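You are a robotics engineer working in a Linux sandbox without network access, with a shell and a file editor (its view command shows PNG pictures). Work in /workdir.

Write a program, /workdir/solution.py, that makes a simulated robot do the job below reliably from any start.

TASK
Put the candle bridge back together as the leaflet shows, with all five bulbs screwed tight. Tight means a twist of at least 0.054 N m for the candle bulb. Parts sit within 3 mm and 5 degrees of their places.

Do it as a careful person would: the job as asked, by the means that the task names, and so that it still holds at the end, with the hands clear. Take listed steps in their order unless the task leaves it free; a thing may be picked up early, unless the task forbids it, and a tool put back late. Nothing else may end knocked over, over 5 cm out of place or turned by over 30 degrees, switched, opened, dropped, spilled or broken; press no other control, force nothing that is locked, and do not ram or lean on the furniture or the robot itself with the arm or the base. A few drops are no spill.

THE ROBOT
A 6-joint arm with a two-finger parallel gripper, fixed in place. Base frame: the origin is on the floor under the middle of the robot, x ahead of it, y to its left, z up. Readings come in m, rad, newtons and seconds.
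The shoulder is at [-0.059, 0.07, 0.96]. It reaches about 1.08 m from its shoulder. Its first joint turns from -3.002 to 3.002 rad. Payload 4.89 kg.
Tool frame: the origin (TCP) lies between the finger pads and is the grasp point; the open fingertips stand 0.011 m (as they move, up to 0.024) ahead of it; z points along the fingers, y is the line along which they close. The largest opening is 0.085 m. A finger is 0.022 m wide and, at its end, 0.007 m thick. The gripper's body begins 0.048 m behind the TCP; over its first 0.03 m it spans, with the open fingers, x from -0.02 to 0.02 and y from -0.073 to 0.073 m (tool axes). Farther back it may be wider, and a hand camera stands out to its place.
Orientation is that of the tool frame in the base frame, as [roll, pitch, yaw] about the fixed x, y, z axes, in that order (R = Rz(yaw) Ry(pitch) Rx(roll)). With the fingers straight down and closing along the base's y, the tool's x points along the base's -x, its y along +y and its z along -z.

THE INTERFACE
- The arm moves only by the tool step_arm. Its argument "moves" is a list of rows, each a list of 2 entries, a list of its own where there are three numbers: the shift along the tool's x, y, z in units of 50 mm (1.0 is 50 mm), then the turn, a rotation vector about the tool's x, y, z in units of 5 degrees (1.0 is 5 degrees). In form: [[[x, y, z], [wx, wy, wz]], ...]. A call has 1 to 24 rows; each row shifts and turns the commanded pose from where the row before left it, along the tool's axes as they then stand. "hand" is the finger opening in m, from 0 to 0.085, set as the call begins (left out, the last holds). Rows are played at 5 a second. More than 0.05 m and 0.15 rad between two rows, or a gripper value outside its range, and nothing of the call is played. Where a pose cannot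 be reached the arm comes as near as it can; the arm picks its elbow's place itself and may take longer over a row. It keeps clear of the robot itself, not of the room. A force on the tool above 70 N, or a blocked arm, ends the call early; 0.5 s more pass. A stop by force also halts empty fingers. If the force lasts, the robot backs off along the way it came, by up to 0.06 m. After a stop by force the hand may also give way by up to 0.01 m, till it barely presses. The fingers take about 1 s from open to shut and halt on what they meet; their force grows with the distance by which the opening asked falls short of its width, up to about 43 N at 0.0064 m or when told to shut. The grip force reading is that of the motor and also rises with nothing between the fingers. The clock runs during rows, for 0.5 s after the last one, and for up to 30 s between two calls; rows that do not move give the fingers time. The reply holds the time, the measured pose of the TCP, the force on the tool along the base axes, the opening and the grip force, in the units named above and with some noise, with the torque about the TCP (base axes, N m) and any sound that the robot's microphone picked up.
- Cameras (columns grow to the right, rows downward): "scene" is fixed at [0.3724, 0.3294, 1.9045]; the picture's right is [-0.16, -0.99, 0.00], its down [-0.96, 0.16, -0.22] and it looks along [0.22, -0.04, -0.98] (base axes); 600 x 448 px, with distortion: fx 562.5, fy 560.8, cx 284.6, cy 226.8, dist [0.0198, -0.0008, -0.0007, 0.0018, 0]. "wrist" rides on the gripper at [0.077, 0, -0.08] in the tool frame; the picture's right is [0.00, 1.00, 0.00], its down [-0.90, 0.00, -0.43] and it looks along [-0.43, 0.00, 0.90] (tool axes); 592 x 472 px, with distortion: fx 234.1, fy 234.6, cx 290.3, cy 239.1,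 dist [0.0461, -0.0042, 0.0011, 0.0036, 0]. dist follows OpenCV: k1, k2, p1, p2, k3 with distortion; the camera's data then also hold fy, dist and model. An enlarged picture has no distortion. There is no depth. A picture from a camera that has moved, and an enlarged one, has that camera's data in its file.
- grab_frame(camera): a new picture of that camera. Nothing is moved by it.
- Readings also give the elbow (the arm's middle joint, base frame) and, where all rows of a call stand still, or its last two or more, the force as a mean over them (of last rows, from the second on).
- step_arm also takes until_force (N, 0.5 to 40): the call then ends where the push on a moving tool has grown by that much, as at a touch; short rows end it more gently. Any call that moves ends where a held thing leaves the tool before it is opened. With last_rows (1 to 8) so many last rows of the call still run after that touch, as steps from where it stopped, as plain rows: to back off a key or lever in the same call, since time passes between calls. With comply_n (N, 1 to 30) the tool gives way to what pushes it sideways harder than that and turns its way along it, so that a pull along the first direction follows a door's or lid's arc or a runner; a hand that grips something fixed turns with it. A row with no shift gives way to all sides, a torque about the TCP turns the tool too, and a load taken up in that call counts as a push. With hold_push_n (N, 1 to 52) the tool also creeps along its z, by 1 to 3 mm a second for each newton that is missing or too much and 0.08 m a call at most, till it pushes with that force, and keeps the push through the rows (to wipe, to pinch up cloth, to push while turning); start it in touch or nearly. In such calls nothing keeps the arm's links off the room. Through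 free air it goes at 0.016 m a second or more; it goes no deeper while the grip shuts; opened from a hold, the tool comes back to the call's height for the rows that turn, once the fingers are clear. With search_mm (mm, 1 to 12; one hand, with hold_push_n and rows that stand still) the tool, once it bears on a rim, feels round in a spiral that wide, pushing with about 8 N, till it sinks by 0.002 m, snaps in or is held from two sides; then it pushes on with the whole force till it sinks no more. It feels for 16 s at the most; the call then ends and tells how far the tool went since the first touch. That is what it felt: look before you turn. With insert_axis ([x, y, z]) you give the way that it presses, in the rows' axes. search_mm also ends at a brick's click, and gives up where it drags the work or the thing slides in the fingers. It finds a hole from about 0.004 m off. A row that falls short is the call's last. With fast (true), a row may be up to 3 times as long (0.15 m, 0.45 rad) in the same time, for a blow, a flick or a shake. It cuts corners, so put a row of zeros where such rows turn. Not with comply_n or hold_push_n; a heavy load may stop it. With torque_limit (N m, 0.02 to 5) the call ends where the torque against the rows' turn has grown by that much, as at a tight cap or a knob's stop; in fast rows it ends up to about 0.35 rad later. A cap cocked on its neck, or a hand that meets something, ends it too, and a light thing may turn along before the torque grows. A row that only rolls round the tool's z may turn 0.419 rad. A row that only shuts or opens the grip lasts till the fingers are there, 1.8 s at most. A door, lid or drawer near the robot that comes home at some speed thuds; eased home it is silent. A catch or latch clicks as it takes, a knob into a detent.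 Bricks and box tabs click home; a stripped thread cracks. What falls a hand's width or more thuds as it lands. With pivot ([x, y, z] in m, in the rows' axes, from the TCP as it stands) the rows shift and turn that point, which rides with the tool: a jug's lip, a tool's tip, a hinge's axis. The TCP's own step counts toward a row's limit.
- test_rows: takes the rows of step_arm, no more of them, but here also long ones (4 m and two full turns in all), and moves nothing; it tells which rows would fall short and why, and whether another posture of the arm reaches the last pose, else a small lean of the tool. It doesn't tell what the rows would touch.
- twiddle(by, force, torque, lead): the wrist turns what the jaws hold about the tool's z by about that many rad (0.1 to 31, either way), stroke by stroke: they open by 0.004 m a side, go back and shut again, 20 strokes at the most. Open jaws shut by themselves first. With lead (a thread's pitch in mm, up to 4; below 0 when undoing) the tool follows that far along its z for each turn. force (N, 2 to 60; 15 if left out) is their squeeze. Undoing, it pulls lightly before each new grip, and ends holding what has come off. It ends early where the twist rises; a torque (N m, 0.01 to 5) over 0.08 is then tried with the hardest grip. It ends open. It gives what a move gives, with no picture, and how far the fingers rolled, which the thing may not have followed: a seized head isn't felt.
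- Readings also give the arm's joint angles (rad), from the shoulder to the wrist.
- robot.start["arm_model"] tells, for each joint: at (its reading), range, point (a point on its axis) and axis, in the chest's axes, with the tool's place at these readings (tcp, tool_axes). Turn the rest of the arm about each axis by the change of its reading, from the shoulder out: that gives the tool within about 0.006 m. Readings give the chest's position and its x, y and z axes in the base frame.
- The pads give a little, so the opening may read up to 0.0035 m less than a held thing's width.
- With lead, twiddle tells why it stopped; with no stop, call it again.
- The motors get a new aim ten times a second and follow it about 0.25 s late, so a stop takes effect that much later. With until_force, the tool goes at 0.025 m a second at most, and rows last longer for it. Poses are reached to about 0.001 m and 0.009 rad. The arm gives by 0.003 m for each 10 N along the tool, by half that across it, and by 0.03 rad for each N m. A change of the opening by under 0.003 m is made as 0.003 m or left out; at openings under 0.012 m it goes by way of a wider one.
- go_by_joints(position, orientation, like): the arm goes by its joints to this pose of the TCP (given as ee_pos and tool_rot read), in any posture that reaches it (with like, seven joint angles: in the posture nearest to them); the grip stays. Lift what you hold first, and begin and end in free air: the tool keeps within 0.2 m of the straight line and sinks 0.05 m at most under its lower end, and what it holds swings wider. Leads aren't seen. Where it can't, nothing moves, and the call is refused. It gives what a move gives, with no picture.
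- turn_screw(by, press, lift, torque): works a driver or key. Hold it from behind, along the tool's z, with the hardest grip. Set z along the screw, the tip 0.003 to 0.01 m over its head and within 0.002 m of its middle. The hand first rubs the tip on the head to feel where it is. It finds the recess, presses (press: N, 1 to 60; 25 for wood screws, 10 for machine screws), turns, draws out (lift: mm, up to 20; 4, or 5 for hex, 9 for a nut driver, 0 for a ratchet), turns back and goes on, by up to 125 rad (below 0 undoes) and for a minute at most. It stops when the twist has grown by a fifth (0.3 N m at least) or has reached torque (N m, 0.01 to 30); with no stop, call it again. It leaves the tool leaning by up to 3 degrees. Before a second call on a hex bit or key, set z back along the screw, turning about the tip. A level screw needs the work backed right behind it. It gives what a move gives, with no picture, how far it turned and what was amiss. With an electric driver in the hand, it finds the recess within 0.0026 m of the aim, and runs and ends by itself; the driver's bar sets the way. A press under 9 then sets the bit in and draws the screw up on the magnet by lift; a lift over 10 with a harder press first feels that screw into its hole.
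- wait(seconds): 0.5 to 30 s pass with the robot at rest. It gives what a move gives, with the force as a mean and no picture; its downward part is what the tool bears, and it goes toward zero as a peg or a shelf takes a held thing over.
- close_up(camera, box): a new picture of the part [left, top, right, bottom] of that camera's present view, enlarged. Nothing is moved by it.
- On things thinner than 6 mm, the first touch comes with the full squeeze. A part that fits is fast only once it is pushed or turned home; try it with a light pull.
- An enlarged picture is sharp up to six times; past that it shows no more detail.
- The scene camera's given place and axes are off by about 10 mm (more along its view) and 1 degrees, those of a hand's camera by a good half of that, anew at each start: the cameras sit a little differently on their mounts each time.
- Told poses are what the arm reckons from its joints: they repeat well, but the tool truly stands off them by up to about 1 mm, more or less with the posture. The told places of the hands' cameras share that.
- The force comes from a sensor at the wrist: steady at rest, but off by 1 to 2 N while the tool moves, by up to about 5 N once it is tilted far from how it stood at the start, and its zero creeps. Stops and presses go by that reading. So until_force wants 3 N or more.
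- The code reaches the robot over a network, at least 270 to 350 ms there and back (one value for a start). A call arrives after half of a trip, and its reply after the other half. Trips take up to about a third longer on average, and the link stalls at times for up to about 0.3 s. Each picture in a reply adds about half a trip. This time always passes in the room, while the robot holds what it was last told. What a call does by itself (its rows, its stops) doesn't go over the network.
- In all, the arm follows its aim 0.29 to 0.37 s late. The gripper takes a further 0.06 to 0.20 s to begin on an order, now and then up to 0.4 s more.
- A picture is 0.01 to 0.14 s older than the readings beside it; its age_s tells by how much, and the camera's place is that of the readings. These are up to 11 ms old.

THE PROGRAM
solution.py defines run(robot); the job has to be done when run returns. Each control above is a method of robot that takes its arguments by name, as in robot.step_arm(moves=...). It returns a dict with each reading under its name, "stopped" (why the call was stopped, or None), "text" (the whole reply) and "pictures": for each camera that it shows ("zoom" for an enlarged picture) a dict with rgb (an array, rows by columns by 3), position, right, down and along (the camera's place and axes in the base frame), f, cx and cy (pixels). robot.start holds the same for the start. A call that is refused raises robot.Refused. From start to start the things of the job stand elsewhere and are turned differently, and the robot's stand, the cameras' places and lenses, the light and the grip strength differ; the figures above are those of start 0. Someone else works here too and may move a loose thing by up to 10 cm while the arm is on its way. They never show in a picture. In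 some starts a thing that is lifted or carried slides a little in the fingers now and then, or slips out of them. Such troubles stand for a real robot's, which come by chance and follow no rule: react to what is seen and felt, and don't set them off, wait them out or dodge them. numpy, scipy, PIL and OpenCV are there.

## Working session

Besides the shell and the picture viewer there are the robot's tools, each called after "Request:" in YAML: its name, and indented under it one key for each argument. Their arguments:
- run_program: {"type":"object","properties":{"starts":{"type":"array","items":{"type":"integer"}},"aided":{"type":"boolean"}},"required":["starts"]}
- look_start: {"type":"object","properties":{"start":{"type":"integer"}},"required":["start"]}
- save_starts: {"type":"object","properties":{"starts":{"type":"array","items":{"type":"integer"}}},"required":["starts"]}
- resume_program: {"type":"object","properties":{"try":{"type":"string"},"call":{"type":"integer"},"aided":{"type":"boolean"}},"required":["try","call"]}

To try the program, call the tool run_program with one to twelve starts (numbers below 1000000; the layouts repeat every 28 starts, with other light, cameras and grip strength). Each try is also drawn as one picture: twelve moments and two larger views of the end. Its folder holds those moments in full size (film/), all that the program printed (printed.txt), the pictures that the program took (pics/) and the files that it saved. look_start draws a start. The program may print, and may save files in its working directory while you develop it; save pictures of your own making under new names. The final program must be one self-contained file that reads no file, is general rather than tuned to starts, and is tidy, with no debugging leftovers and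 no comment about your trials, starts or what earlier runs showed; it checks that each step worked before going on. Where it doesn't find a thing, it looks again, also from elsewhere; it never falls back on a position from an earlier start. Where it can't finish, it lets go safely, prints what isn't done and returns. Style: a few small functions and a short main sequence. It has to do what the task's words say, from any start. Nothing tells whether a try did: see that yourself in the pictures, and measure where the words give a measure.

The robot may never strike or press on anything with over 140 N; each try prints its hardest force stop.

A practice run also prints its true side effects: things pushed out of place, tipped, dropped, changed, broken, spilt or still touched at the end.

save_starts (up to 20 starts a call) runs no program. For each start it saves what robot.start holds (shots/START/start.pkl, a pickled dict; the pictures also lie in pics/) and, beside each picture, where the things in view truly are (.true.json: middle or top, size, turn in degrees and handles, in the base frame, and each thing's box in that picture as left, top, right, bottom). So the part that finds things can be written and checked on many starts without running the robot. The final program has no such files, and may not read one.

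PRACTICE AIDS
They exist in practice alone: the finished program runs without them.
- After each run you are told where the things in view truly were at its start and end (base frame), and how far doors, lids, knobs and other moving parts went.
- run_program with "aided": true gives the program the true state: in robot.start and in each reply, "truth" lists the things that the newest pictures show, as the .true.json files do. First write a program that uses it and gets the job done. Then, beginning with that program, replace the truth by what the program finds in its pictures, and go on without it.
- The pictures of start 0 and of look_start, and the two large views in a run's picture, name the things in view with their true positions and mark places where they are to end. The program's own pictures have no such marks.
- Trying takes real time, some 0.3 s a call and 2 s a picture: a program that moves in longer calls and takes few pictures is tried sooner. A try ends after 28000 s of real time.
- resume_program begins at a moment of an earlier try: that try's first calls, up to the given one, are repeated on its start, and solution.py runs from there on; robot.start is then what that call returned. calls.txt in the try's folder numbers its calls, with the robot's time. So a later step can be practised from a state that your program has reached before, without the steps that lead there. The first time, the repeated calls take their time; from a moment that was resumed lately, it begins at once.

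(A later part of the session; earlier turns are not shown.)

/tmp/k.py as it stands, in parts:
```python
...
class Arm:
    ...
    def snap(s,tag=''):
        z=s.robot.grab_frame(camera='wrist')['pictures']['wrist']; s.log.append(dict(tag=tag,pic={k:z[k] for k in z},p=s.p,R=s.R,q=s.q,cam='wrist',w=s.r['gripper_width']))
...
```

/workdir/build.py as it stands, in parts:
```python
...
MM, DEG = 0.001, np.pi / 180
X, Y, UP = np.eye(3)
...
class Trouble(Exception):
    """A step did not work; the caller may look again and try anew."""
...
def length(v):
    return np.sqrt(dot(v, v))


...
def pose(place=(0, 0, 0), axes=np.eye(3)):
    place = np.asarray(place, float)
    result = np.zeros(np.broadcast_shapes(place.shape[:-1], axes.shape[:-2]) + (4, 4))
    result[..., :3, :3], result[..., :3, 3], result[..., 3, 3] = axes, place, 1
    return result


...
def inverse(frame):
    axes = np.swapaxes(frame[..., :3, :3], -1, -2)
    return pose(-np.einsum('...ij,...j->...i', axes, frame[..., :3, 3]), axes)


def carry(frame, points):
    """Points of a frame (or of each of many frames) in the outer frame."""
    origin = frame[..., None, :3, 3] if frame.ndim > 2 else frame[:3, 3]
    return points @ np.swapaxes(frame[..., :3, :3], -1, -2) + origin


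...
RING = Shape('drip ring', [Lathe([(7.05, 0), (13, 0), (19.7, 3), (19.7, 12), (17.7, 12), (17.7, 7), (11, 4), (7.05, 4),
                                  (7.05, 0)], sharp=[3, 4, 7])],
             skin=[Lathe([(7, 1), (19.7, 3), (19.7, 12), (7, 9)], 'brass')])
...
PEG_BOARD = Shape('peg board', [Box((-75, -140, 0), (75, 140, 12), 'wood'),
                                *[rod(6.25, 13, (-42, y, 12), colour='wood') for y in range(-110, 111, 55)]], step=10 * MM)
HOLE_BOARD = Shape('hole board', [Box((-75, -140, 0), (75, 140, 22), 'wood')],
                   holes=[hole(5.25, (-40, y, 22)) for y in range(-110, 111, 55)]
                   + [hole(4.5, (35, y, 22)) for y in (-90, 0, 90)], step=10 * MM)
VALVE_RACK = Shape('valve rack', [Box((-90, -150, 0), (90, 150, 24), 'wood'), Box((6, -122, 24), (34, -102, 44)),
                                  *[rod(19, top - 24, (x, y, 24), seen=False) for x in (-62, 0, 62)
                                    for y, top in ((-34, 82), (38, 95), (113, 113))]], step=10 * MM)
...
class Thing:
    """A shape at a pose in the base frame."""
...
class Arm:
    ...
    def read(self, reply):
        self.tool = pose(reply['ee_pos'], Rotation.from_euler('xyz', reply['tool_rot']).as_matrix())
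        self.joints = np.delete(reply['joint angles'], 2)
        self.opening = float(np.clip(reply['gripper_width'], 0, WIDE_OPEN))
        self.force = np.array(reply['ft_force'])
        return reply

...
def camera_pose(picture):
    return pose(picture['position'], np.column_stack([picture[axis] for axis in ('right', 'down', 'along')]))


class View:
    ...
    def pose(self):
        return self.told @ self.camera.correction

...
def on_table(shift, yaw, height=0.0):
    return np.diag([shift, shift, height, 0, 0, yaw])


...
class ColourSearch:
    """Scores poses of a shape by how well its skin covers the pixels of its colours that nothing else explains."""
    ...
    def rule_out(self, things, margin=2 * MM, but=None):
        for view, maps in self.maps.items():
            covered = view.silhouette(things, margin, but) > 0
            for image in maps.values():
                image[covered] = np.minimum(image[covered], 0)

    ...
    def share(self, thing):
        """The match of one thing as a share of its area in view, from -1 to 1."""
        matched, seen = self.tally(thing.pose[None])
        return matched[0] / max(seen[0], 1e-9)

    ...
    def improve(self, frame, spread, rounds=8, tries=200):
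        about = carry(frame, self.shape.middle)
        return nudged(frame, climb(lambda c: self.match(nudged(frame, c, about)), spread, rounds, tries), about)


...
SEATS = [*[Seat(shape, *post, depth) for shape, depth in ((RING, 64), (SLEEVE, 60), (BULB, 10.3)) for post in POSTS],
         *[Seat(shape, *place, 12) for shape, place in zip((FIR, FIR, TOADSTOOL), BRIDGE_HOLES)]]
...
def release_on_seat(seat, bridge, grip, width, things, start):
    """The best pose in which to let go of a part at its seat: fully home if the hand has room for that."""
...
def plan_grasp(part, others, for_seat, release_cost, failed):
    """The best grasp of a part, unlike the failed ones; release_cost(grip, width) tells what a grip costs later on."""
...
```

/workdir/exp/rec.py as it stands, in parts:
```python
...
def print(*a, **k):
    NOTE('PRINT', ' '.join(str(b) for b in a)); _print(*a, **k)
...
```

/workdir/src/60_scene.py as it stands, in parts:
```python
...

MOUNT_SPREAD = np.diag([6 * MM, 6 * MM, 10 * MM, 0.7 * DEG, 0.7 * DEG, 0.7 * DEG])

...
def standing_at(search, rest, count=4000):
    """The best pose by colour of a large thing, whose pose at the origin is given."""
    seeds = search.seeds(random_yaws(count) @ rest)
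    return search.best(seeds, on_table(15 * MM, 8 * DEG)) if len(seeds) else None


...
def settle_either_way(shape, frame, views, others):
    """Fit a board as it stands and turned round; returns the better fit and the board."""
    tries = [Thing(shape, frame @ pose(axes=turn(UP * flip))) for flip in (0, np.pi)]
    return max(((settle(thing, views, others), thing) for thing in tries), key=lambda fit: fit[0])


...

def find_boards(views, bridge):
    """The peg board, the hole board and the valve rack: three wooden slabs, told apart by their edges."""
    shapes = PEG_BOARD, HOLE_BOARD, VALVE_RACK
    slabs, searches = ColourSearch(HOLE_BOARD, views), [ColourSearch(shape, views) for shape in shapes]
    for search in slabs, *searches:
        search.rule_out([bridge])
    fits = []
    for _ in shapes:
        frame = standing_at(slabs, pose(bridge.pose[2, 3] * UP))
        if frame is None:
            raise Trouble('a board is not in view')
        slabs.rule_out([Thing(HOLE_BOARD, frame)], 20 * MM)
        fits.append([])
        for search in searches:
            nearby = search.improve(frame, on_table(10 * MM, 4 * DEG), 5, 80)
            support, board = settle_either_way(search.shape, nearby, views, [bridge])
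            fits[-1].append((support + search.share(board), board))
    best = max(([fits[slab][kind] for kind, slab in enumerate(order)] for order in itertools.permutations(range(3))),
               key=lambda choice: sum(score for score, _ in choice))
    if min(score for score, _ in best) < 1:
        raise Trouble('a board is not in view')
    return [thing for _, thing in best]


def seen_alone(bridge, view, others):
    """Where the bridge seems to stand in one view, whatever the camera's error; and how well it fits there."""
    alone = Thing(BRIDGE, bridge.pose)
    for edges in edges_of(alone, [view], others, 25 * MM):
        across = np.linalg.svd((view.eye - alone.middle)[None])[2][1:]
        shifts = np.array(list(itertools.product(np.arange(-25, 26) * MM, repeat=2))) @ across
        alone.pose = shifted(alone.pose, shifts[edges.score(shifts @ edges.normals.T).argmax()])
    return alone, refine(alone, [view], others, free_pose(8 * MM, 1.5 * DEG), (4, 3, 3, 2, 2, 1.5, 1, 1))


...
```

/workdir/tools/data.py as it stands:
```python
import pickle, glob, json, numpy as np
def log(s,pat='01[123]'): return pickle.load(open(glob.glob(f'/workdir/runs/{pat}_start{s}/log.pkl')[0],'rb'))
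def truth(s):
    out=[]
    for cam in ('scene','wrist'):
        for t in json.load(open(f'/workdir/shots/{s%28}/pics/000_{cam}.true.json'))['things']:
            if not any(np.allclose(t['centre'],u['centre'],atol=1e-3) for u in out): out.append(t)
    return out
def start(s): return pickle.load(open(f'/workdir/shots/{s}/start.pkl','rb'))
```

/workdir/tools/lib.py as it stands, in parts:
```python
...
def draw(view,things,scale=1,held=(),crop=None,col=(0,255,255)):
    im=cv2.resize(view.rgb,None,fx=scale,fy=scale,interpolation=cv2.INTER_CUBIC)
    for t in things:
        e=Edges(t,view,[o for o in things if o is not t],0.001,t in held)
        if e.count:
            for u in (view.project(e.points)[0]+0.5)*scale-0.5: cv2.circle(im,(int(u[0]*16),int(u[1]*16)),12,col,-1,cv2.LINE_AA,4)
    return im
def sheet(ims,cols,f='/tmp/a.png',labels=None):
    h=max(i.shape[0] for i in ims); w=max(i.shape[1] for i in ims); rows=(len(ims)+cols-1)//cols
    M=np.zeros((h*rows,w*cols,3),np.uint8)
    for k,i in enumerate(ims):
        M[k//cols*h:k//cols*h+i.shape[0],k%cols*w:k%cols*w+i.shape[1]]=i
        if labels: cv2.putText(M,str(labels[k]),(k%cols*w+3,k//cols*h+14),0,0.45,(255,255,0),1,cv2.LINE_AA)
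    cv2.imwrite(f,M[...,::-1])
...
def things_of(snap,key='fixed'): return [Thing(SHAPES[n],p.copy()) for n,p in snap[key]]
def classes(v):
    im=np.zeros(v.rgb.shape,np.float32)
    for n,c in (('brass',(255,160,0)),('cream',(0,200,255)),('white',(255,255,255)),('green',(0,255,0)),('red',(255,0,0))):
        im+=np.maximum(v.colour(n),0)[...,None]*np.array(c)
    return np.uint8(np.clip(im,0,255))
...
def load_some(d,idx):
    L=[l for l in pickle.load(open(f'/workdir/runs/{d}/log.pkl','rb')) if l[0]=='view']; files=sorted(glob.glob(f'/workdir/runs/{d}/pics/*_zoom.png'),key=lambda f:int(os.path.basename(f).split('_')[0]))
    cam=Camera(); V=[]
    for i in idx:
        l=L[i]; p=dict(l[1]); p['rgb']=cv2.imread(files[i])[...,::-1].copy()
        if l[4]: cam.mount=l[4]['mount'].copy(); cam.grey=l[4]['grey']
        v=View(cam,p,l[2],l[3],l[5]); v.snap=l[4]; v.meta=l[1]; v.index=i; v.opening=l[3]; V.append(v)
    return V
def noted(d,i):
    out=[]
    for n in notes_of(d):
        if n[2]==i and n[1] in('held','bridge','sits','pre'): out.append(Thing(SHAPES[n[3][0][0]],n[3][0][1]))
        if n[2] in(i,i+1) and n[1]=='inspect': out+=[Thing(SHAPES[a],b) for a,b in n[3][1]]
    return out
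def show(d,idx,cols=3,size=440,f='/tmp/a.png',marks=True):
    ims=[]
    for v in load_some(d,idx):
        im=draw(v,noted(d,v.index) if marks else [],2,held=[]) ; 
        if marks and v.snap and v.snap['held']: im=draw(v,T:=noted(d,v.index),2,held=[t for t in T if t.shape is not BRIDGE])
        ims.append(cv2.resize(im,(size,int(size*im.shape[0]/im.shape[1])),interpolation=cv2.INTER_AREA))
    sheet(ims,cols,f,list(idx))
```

```bash
cd /workdir && cat runs/016_start0/printed.txt; python3 - <<'E'
exec(open('/workdir/tools/lib.py').read())
for s in (0,1,2,3,9,21,23):
    S=start(s); T=pose(S['ee_pos'],Rotation.from_euler('xyz',S['tool_rot']).as_matrix()); M=inverse(T)@camera_pose(S['pictures']['wrist'])
    print(s,M[:3,3]*1e3,Rotation.from_matrix(M[:3,:3]).as_euler('xyz',True), (np.array(S['arm_model']['tcp'])+S['chest position']-S['ee_pos'])*1e3 if 'tcp' in S['arm_model'] else list(S['arm_model']))
E
```

```text
[0.2, 0, 0]
[[ 0.   0.   0.   1.1  1.1  1.1  1.1  1.1  2.4  2.3  2.3  2.3]
 [ 0.   0.   0.   0.3  0.2  0.3  0.3  0.3  0.6  0.5  0.5  0.5]
 [ 0.   0.   0.  -0.1 -0.1 -0.1 -0.1 -0.1 -0.3 -0.2 -0.2 -0.2]]
[-0.2, 0, 0]
[[ 2.3  2.3  2.3  2.3  2.3  0.9  1.   1.   1.   1.  -0.  -0. ]
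 [ 0.5  0.5  0.5  0.5  0.5  0.4  0.4  0.4  0.4  0.4  0.1  0.1]
 [-0.2 -0.2 -0.2 -0.2 -0.2 -0.2 -0.2 -0.2 -0.2 -0.2 -0.3 -0.3]]
[0, 0.2, 0]
[[-0.  -0.  -0.1 -0.1 -0.1 -0.1 -0.1 -0.2 -0.2 -0.2 -0.2 -0.2]
 [ 0.1  1.2  1.2  1.2  1.2  1.2  1.2  2.3  2.2  2.2  2.2  2.2]
 [-0.3  0.1  0.1  0.1  0.1  0.1  0.1 -0.3 -0.3 -0.3 -0.3 -0.3]]
[0, 0, 0.2]
[[-0.2 -0.2 -0.2 -0.4 -0.3 -0.3 -0.3 -0.3 -0.2 -0.1 -0.1 -0.1]
 [ 2.9  2.8  2.8  3.   2.9  3.   2.9  3.   3.   3.   3.   3. ]
 [ 0.2  0.2  0.1  1.4  1.3  1.3  1.3  1.3  2.5  2.4  2.4  2.4]]
detours
[[ 0.5  0.5  0.6  0.7  1.1  1.3  1.4  1.5  1.6  1.6]
 [-0.1 -0.1 -0.1 -0.1  0.   0.  -0.1 -0.1 -0.1 -0.1]
 [-0.1  0.   0.  -0.2 -0.   0.4  0.3  0.4  0.3 -0.1]]
[[ 0.6  0.9  1.   1.6  2.   2.   2.1  2.2  2.6  2.8]
 [ 0.1 -0.2 -0.2 -0.2 -0.2 -0.2 -0.1 -0.2 -0.2 -0.2]
 [ 0.3  0.4  0.5  0.6  0.8  0.2  0.4  0.6 -0.1  0.1]]
[[-0.1  0.6  0.3  0.5  0.6  0.8  1.2  1.5  1.7  1.6]
 [ 0.   0.4  0.2  0.3  0.6  0.3  0.3  0.8  0.4  0.1]
 [ 0.4  0.4  0.4  0.4  0.3 -0.4  0.2  0.3  0.1 -0. ]]
[[ 0.1  0.2  0.1 -0.   0.2 -0.  -0.1  0.1  0.1  0.1  0.  -0. ]
 [ 0.1  0.   0.1  0.2  0.2  0.3  0.1  0.2  0.1  0.2  0.   0.2]
 [ 2.   4.1  6.2  8.  10.  12.1 14.1 16.1 18.  20.  22.  24.1]]
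0 [ 77.337   0.876 -80.655] [-25.354   0.039  89.994] [-0.1  0.1 -0.2]
1 [ 76.138   0.897 -81.053] [-25.41    0.088  90.018] [ 0.1 -0.1  0. ]
2 [ 74.3    -0.189 -76.5  ] [-25.55    0.07   90.018] [0.  0.4 0. ]
3 [ 78.      0.013 -80.8  ] [-25.537  -0.042  89.959] [-0.1  0.   0.1]
9 [ 76.038   0.684 -81.151] [-25.51    0.015  90.036] [-0.2  0.1  0.1]
21 [ 76.339  -0.602 -80.553] [-25.523   0.05   90.034] [ 0.  -0.3  0.1]
23 [ 76.981  -0.898 -81.024] [-25.397  -0.05   89.948] [-0.2  0.2  0.1]
```

```bash
cd /workdir && grep -B2 "cannot be grasped" runs/018_start0/notes.txt | cut -c1-170 | head -8; tail -42 runs/018_start0/notes.txt | grep -v "^ \|bridge <" | cut -c1-150 | tail -24; echo; grep -v "bridge <" runs/018_start9/notes.txt | cut -c1-150 | tail -8; echo; grep -v "bridge <" runs/018_start21/notes.txt | cut -c1-150 | tail -10; grep -B4 -A3 "PRINT drip" runs/018_start21/notes.txt | cut -c1-170; echo;  grep -B5 -A1 "PRINT candle" runs/018_start23/notes.txt | cut -c1-150; grep -v "bridge <" runs/018_start23/notes.txt | cut -c1-150 | tail -17
```

```text
v38 c102 sits <ring [761 172 820] t1> 0.95 (-0.07 0.17 0.42) 0.51
v40 c106 inspect <ring [764 485 760] t6> [<ring [764 485 759] t158>] []
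v40 c106 PRINT drip ring at +0 mm: the drip ring cannot be grasped
v48 c122 inspect <ring [765 487 768] t1> [<ring [764 486 759] t9>] []
v48 c122 PRINT drip ring at +0 mm: the drip ring cannot be grasped
v56 c138 inspect <ring [764 487 767] t0> [<ring [764 486 759] t5>] []
v56 c138 PRINT drip ring at +0 mm: the drip ring cannot be grasped
v64 c154 inspect <ring [765 487 767] t1> [<ring [764 487 759] t1>] []
v170 c455 aside None (0.22 -0.08 0.50) (-0.70 -0.20 0.40)
v172 c461 inspect <bulb [559 337 749] t90> [<bulb [561 335 749] t90>] []
v172 c461 plan cost 4.4 tilt 40/50 w 15.2+5.0
v173 c464 pre <bulb [561 335 749] t90> 1.00 (0.06 -0.46 0.00)
v173 c466 grip None 0.95 15.20 15.20 (-0.50 1.30 -3.70)
v174 c469 held <bulb [758 245 947] t2> 0.90 (-2.75 -1.20 4.80) 1.93
v175 c472 insert (0.16 0.35 2.85) None 5.15 5.00 (-0.90 2.80 -1.20)
v176 c476 sits <bulb [754 244 919] t3> 0.21 (-1.51 2.28 -5.60) 3.41
v177 c479 twiddle the jaws are shut, and hold nothing 0.00 (-0.93 -0.30 0.19) [0.10 -0.10 0.02]
v178 c482 sits <bulb [755 244 923] t1> 0.21 (0.56 0.91 3.32) 1.00
v180 c486 inspect <tree [581 229 778] t1> [<tree [582 230 779] t0>] []
v180 c486 plan cost 0.8 tilt 10/10 w 31.8+5.0
v181 c488 pre <tree [582 230 779] t0> 0.67 (0.25 0.27 0.00)
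v181 c490 grip None 0.35 31.70 31.80 (-0.40 -0.30 -0.30)
v182 c493 held <tree [682 345 821] t2> 0.87 (0.56 1.19 -0.88) 1.31
v183 c496 insert (0.22 0.09 3.78) stopped in row 5: FORCE -3.68 8.00 (-0.50 0.00 -0.30)
v184 c499 held <tree [684 343 821] t0> 0.81 (-0.07 0.06 -0.41) 0.17
v185 c502 insert (0.26 0.27 4.19) stopped in row 4: FORCE -4.09 8.00 (-0.80 0.10 0.30)
v186 c505 held <tree [684 343 821] t0> 0.85 (-0.09 -0.05 -0.16) 0.07
v187 c508 insert (-0.67 -0.03 3.69) stopped in row 6: FORCE -2.49 8.00 (-0.70 -0.30 0.90)
v188 c511 held <tree [684 343 821] t0> 0.84 (-0.24 -0.26 0.31) 0.08
v189 c514 insert (-0.49 -0.40 2.96) stopped in row 5: FORCE -2.86 8.00 (-0.80 -0.30 0.50)
v189 c515 PRINT fir tree at -105 mm: the fir tree does not go in
v189 c515 CRASH Traceback (most recent call last):

v106 c300 insert (0.23 0.13 2.74) stopped in row 8: FORCE 1.26 5.00 (-1.20 -0.20 -0.50)
v107 c303 held <bulb [636 353 931] t2> 0.83 (4.83 -0.91 -5.73) 1.87
v108 c304 PRINT candle bulb at -70 mm: the candle bulb cannot be seated as it is held
v108 c304 CRASH Traceback (most recent call last):
  File "solution.py", line 1683, in run
    job.work_on(seat)
    ~~~~~~~~~~~^^^^^^
  File "solution.py", line 1655, in work_

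v100 c275 held <bulb [583 370 904] t1> 0.87 (5.00 0.64 -4.90) 1.07
v102 c279 held <bulb [586 369 897] t0> 0.94 (1.34 -0.25 0.52) 0.15
v104 c282 held <bulb [585 371 898] t0> 0.90 (0.51 0.78 -0.03) 0.17
v106 c286 held <bulb [588 369 899] t0> 0.84 (2.24 0.85 0.53) 0.66
v107 c287 PRINT candle bulb at -140 mm: the candle bulb keeps shifting in the fingers
v107 c287 CRASH Traceback (most recent call last):
  File "solution.py", line 1683, in run
    job.work_on(seat)
    ~~~~~~~~~~~^^^^^^
  File "solution.py", line 1655, in work_
v34 c87 inspect <ring [441 265 747] t0> [<ring [440 265 747] t0>] []
v34 c87 plan cost 1.4 tilt 0/0 w 39.4+5.0
v35 c89 pre <ring [441 265 747] t0> 0.89 (0.14 0.28 0.00)
v35 c91 grip None 0.62 0.00 39.40 (0.30 0.20 -0.10)
v35 c93 PRINT drip ring at +70 mm: the fingers did not get hold of the drip ring
v37 c97 inspect <ring [369 608 755] t31> [<ring [369 608 755] t30>] []
v37 c97 plan cost 1.7 tilt 0/30 w 39.4+5.0
v38 c99 pre <ring [369 607 755] t30> 1.00 (-0.17 -0.43 0.00)
--
v42 c113 insert (0.45 0.64 3.93) stopped in row 20: FORCE 57.77 64.00 (-0.10 -0.20 -0.10)
v43 c116 bridge <bridge [557 231 824] t0> 0.83 (0.43 0.04 0.18)
v43 c116 sits <ring [587 161 819] t1> 0.88 (0.53 0.02 0.46) 0.75
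v45 c120 inspect <ring [440 265 747] t0> [] []
v45 c120 PRINT drip ring at +0 mm: the drip ring is not where it was
v53 c136 inspect <ring [358 290 747] t1> [<ring [359 290 747] t0>] []
v53 c136 plan cost 1.4 tilt 0/0 w 39.4+5.0
v54 c138 pre <ring [358 291 747] t0> 0.87 (-0.51 0.39 0.00)

v98 c266 plan cost 2.3 tilt 39/50 w 15.2+5.0
v99 c268 pre <bulb [721 -24 748] t89> 0.98 (0.32 -0.13 0.00)
v99 c270 grip None 0.34 14.90 15.20 (0.50 -1.60 2.20)
v100 c273 held <bulb [524 419 898] t4> 0.78 (2.58 -0.60 -1.60) 4.00
v101 c274 bridge <bridge [508 269 823] t0> 0.23 (-5.51 -6.67 -0.22)
v101 c274 PRINT candle bulb at +140 mm: the bridge is not where it was
v101 c276 aside None (0.46 -0.16 0.56) (-1.90 0.50 4.60)
v150 c469 plan cost 1.0 tilt 20/20 w 31.8+5.0
v151 c472 pre <tree [382  46 778] t0> 0.67 (-0.42 0.01 0.00)
v151 c474 grip None 0.41 31.40 31.80 (0.10 0.70 0.20)
v152 c478 held <tree [511 167 821] t0> 0.69 (1.14 1.46 -0.98) 0.24
v153 c481 insert (-0.15 -0.36 2.79) stopped in row 7: FORCE 0.01 12.00 (0.00 0.40 0.30)
v154 c484 held <tree [510 167 820] t0> 0.62 (0.27 2.03 -0.44) 0.44
v155 c487 insert (-0.52 -0.40 3.72) stopped in row 7: FORCE 0.18 12.00 (0.30 0.60 1.00)
v156 c490 held <tree [510 167 821] t1> 0.65 (0.37 1.89 -0.55) 0.23
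v157 c493 insert (-0.06 0.16 2.81) stopped in row 6: FORCE -0.01 12.00 (-0.40 0.80 -0.10)
v158 c496 held <tree [509 167 819] t0> 0.67 (-0.01 1.90 -0.27) 0.31
v159 c499 insert (0.54 0.27 3.35) stopped in row 7: FORCE 0.05 12.00 (0.20 1.00 0.90)
v159 c500 PRINT fir tree at -105 mm: the fir tree does not go in
v159 c500 CRASH Traceback (most recent call last):
  File "solution.py", line 1683, in run
    job.work_on(seat)
    ~~~~~~~~~~~^^^^^^
  File "solution.py", line 1655, in work_
```

```bash
cd /workdir && cat > /tmp/t5.py <<'E'
exec(open('/workdir/tools/lib.py').read())
ims=[]
for d,idx in (('018_start0',[63,105,174,175,176]),('018_start9',[105,106,107]),('018_start21',[100]),('018_start23',[101,156,157])):
    show(d,idx,len(idx),330); ims+=np.split(cv2.imread('/tmp/a.png')[...,::-1],len(idx),1)
sheet(ims,4)
E
python3 /tmp/t5.py; sed -n '/v174 /,/v176 /p' runs/018_start0/notes.txt | cut -c1-150;  sed -n '/v103 /,/v108 /p' runs/018_start9/notes.txt | cut -c1-150
```

```text
v174 c469 held <bulb [758 245 947] t2> 0.90 (-2.75 -1.20 4.80) 1.93
v175 c470 bridge <bridge [724 240 824] t0> 0.61 (-1.70 -1.63 0.09)
v175 c472 insert (0.16 0.35 2.85) None 5.15 5.00 (-0.90 2.80 -1.20)
v176 c476 bridge <bridge [724 240 825] t0> 0.64 (-1.05 -1.29 0.28)
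v103 c291 held <bulb [640 352 926] t1> 0.97 (2.40 -2.10 0.02) 0.75
v104 c292 bridge <bridge [607 282 823] t0> 0.79 (-0.74 1.14 0.02)
v104 c294 insert (-0.01 0.36 3.17) stopped in row 8: FORCE 1.03 5.00 (-1.10 -0.40 -0.60)
v105 c297 held <bulb [641 352 925] t0> 0.98 (1.96 -1.97 1.69) 0.13
v106 c298 bridge <bridge [607 282 823] t0> 0.84 (-0.12 1.03 0.12)
v106 c300 insert (0.23 0.13 2.74) stopped in row 8: FORCE 1.26 5.00 (-1.20 -0.20 -0.50)
v107 c303 held <bulb [636 353 931] t2> 0.83 (4.83 -0.91 -5.73) 1.87
v108 c304 bridge <bridge [607 282 824] t0> 0.78 (-0.32 0.92 0.38)
```

View /tmp/a.png

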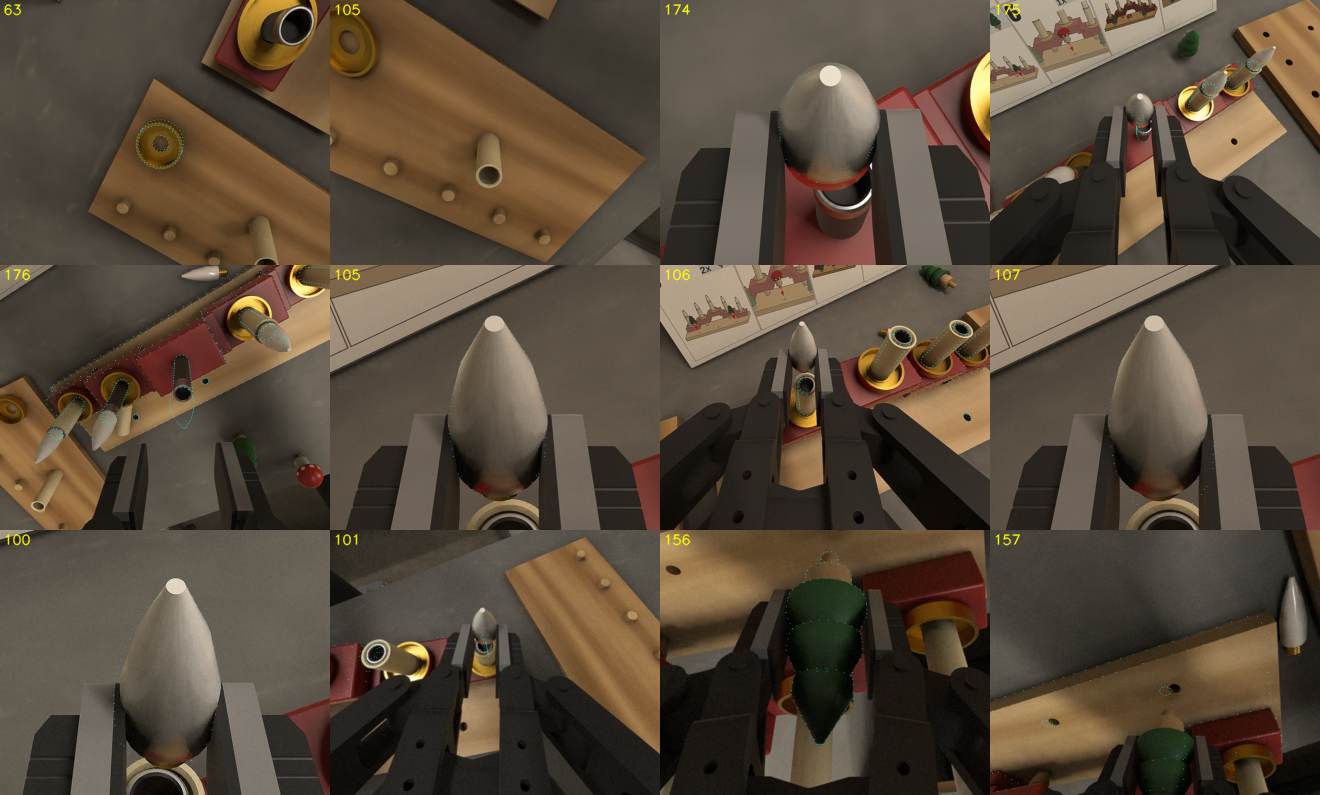

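```bash
cd /workdir && cat > /tmp/t7.py <<'E'
exec(open('/workdir/tools/lib.py').read())
d='018_start0'
V=load_some(d,[63,64]); s=V[1].snap; F=things_of(s); L=things_of(s,'loose')
p=noted(d,64)[0]; print(p.pose, F[1].pose[:3,3], carry(inverse(F[1].pose),p.middle))
O=F+[q for q in L if q.shape is not RING]
print([ (t.shape.name,np.round(t.middle,3)) for t in O if length(t.middle-p.middle)<0.08])
g=plan_grasp(p,O,True,lambda g,w:0,[]); print(g)
print(release_on_seat(SEATS[4],F[0],g.grip,g.width,O,V[1].tool) if g else None)
W=load_some(d,[105,106]); s=W[1].snap; F=things_of(s); L=things_of(s,'loose')
print(F[1].pose[:3,3])
sheet([classes(v) for v in W]+[draw(v,F[:2]+L) for v in W],2)
E
python3 /tmp/t7.py
```

```text
[[ 0.261  0.965 -0.011  0.764]
 [-0.965  0.262  0.003  0.487]
 [ 0.006  0.01   1.     0.753]
 [ 0.     0.     0.     1.   ]] [ 0.704 -0.049  0.74 ] [-0.536  0.055  0.018]
[]
None
None
[ 0.704 -0.049  0.74 ]
```

View /tmp/a.png

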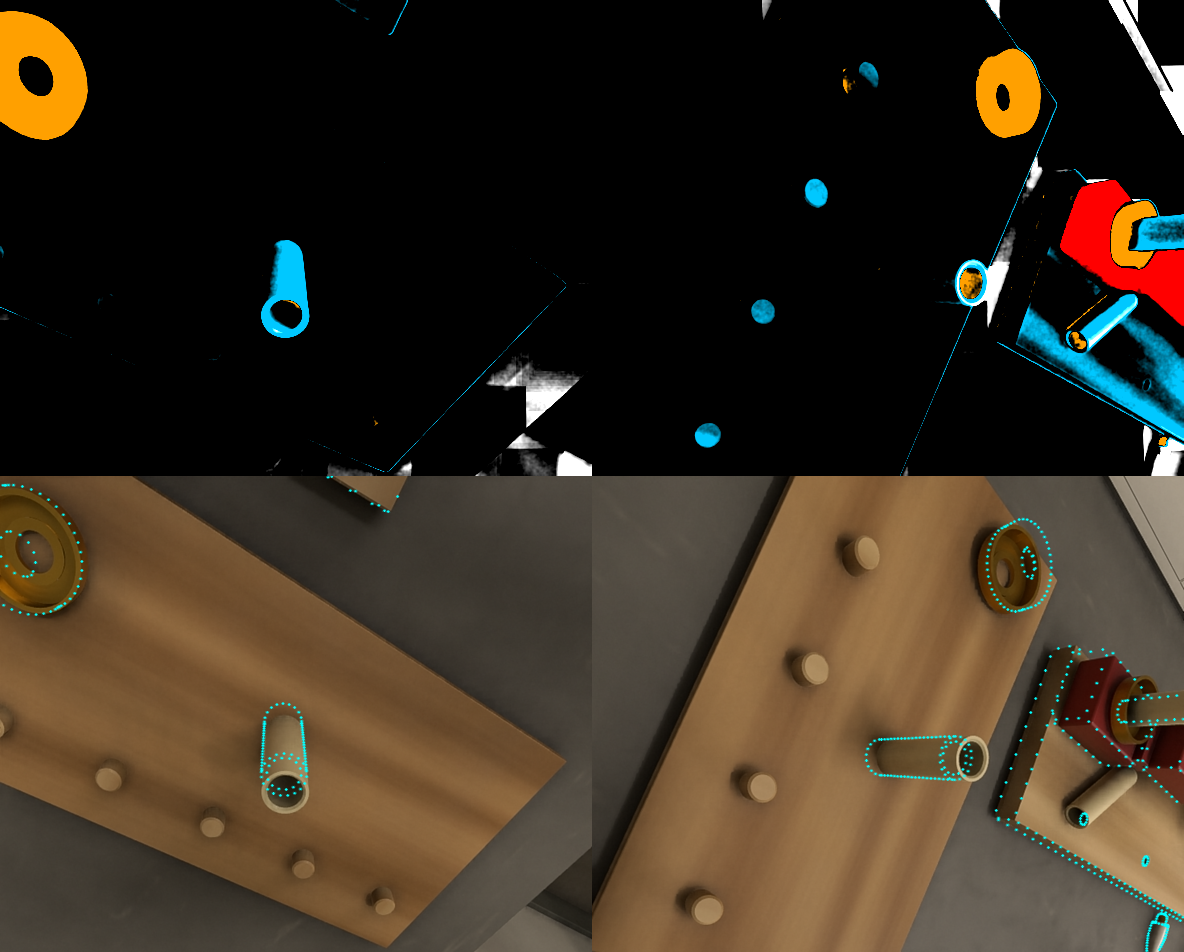

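```bash
cd /workdir && python3 - <<'E'
p='src/60_scene.py'; s=open(p).read()
old=s[s.index('def find_boards('):s.index('def seen_alone(')]
new='''def find_slabs(views, bridge):
    """Rough poses of the three wooden slabs that stand beside the bridge."""
    search, frames = ColourSearch(HOLE_BOARD, views), []
    search.rule_out([bridge])
    for _ in BOARDS:
        frames.append(standing_at(search, pose(bridge.pose[2, 3] * UP)))
        if frames[-1] is None:
            raise Trouble('a board is not in view')
        search.rule_out([Thing(HOLE_BOARD, frames[-1])], 20 * MM)
    return frames


def name_boards(frames, views, others):
    """The peg board, the hole board and the valve rack, told apart by how well they fit at the slabs' poses."""
    fits = []
    for shape in BOARDS:
        search = ColourSearch(shape, views)
        search.rule_out(others)
        tries = [settle_either_way(shape, search.improve(frame, on_table(10 * MM, 4 * DEG), 5, 80), views, others) for frame in frames]
        fits.append([(support + search.share(board), board) for support, board in tries])
    NOTE('boards', np.array([[score for score, _ in row] for row in fits]))
    best = max(([fits[kind][slab] for kind, slab in enumerate(order)] for order in itertools.permutations(range(3))),
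               key=lambda choice: sum(score for score, _ in choice))
    if min(score for score, _ in best) < 1:
        raise Trouble('a board is not in view')
    return [thing for _, thing in best]


'''
s=s.replace(old,new)
s=s.replace("MOUNT_SPREAD = ","BOARDS = PEG_BOARD, HOLE_BOARD, VALVE_RACK\nMOUNT_SPREAD = ")
open(p,'w').write(s)
E
cat >> tools/lib.py <<'E'
def NOTE(*a): pass
E
cat > /tmp/t8.py <<'E'
exec(open('/workdir/tools/lib.py').read())
def NOTE(tag,a): print('   ',' | '.join(' '.join('%.2f'%x for x in r) for r in a))
for d in sys.argv[1:]:
    V=load_some(d,range(15)); F=things_of(V[14].snap); print(d); m=V[0].camera.mount.copy()
    fr=[b.pose for b in F[1:4]]
    if d=='018_start0': fr=[fr[1],fr[0],fr[2]]
    for k in range(2):
        V[0].camera.mount=V[3].snap['mount'].copy(); B=things_of(V[3].snap)
        fw=[b.pose for b in B[1:4]]
        if d=='018_start0': fw=[fw[1],fw[0],fw[2]]
        name_boards(fw,V[:3],B[:1])
    V[0].camera.mount=m
    for k in range(2):
        t=time.time(); b=name_boards(fr,V[9:15],[F[0],F[4]])
    print(time.time()-t)
E
python3 /tmp/t8.py 018_start0 018_start9 > /tmp/o1 & python3 /tmp/t8.py 018_start21 018_start23; wait; cat /tmp/o1
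```

```text
018_start21
    1.68 1.48 1.06 | 1.47 1.85 1.16 | 0.72 1.18 1.61
    1.67 1.48 1.03 | 1.48 1.85 1.17 | 0.85 1.18 1.61
    1.69 1.38 1.19 | 1.39 1.86 1.27 | 0.99 1.35 1.67
    1.70 1.38 1.01 | 1.48 1.86 1.28 | 0.99 1.35 1.67
1.117555856704712
018_start23
    1.61 1.38 1.04 | 1.43 1.88 1.28 | 0.94 1.47 1.69
    1.61 1.38 1.04 | 1.43 1.88 1.28 | 0.86 1.48 1.69
    1.63 1.37 1.04 | 1.45 1.89 1.26 | 0.93 1.33 1.67
    1.63 1.38 1.02 | 1.45 1.89 1.23 | 0.97 1.32 1.67
1.0963726043701172
018_start0
    1.53 1.31 0.99 | 1.45 0.83 0.95 | 0.93 1.07 1.25
    1.53 1.31 1.00 | 1.45 1.07 0.96 | 0.92 1.07 1.25
    1.65 1.41 0.93 | 1.48 1.88 1.05 | 1.01 1.16 1.59
    1.66 1.42 0.91 | 1.47 1.88 1.09 | 1.01 0.91 1.59
1.1310241222381592
018_start9
    1.65 1.52 0.98 | 1.51 1.91 1.05 | 0.81 0.78 1.57
    1.65 1.51 0.98 | 1.50 1.91 1.06 | 0.80 0.78 1.57
    1.72 1.43 0.95 | 1.39 1.89 1.06 | 1.14 1.30 1.52
    1.72 1.42 0.95 | 1.37 1.89 1.06 | 1.14 1.30 1.52
1.195845365524292
```

```bash
cd /workdir; ls; ls src tools exp runs 2>/dev/null | head -100; wc -l src/*.py; cat tools/build.sh; cat exp/rec.py
```

```text
build.py
exp
pics
runs
shots
solution.py
src
start0
tools
exp:
base.py
e1.py
e2.py
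e3.py
e4.py
e5.py
e6.py
e7.py
e8.py
e9.py
kin.py
rec.py

runs:
002_start1
004_start0
005_start0
006_start0
007_start0
008_start0
009_start0
010_start4
011_start0
011_start1
011_start10
011_start11
011_start2
011_start3
011_start4
011_start5
011_start6
011_start7
011_start8
011_start9
012_start12
012_start13
012_start14
012_start15
012_start16
012_start17
012_start18
012_start19
012_start20
012_start21
012_start22
012_start23
013_start24
013_start25
013_start26
013_start27
014_start0
014_start10
014_start20
014_start23
015_start0
015_start10
016_start0
017_start0
017_start1
017_start21
017_start9
018_start0
018_start21
018_start23
018_start9
019_start0

src:
10_base.py
20_shapes.py
30_arm.py
40_view.py
50_fit.py
60_scene.py
65_parts.py
70_plan.py
75_grasp.py
80_job.py

tools:
build.sh
data.py
dims.py
geo.py
last.sh
lib.py
mont.py
  100 src/10_base.py
  223 src/20_shapes.py
  195 src/30_arm.py
  118 src/40_view.py
  171 src/50_fit.py
   95 src/60_scene.py
   90 src/65_parts.py
   67 src/70_plan.py
  235 src/75_grasp.py
  390 src/80_job.py
 1684 total
#!/bin/bash
cd /workdir; python3 - "$@" <<'P'
import glob,sys
s='\n'.join(open(f).read() for f in sorted(glob.glob('src/*.py')))
for f in sys.argv[1:]: s+='\n'+open(f).read()
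compile(s,'solution.py','exec'); open('solution.py','w').write(s)
P


# ---- development recorder
import pickle, time, traceback
LOG = []; NOTES = []; CALLS = [0]; T0 = time.time()
np.set_printoptions(suppress=True, precision=2, linewidth=200)
_vi = View.__init__
def _init(self, camera, picture, tool, opening, distance):
    _vi(self, camera, picture, tool, opening, distance)
    self.index = sum(1 for l in LOG if l[0] == 'view')
    LOG.append(('view', {k: v for k, v in picture.items() if k != 'rgb'}, tool, opening, snapshot(), distance))
View.__init__ = _init
JOB = [None]
def snapshot():
    j = JOB[0]
    if j is None or j.table is None: return None
    d = lambda t: (t.shape.name, t.pose.copy())
    return dict(mount=j.arm.camera.mount.copy(), grey=j.arm.camera.grey, fixed=[d(t) for t in [j.bridge, *j.boards, j.leaflet, *j.furniture, *j.seated(j.bridge)]], loose=[d(t) for t in j.loose],
                held=j.held and j.held.name, grip=j.grip.copy(), joints=j.arm.joints, filled=[SEATS.index(s) for s in j.filled], failed=list(j.failed), calls=CALLS[0])
def _plain(a):
    if isinstance(a, Thing): return (a.shape.name, a.pose.copy())
    if isinstance(a, Grasp): return dict(a._asdict())
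    if isinstance(a, Seat): return str(a)
    if isinstance(a, list): return [_plain(b) for b in a]
    return a
def _text(a):
    if isinstance(a, Thing): return '<%s %s t%d>' % (a.shape.name.split()[-1], np.round(a.middle * 1e3).astype(int), angle(a.axis, UP) / DEG + .5)
    if isinstance(a, Grasp): return 'cost %.1f tilt %d/%d w %.1f+%.1f' % (a.cost, tilt(a.frame @ a.grip) / DEG + .5, tilt(a.grip) / DEG + .5, a.width * 1e3, (a.opening - a.width) * 500)
    if isinstance(a, list): return '[' + ' '.join(_text(b) for b in a) + ']'
    if isinstance(a, float): return '%.2f' % a
    if isinstance(a, np.ndarray): return '(' + ' '.join('%.2f' % v for v in a.ravel()) + ')'
    if isinstance(a, str): return a.split('; the commanded')[0].replace('the force on the tool changed by as much as was asked', 'FORCE')[:160]
    return str(a)
def NOTE(tag, *args):
    n = sum(1 for l in LOG if l[0] == 'view') - 1
    LOG.append(('note', tag, n, [_plain(a) for a in args]))
    with open('notes.txt', 'a') as f: f.write('v%d c%d %s %s\n' % (n, CALLS[0], tag, ' '.join(_text(a) for a in args)))
_print = print
def print(*a, **k):
    NOTE('PRINT', ' '.join(str(b) for b in a)); _print(*a, **k)
class _Counted:
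    def __init__(self, robot): self._r = robot
    def __getattr__(self, name):
        a = getattr(self._r, name)
        if name in ('start', 'Refused'): return a
        def call(**k):
            CALLS[0] += 1
            return a(**k)
        return call
_ji = Job.__init__
def _jinit(self, robot):
    _ji(self, robot); JOB[0] = self
Job.__init__ = _jinit
def dump():
    LOG.append(('end', snapshot())); pickle.dump(LOG, open('log.pkl', 'wb'))
def recorded(main):
    def run(robot):
        try: main(_Counted(robot))
        except Exception: NOTE('CRASH', traceback.format_exc()); traceback.print_exc()
        dump(); _print('real %.0f cpu %.0f calls %d' % (time.time() - T0, time.process_time(), CALLS[0]))
    return run
run = recorded(run)
```

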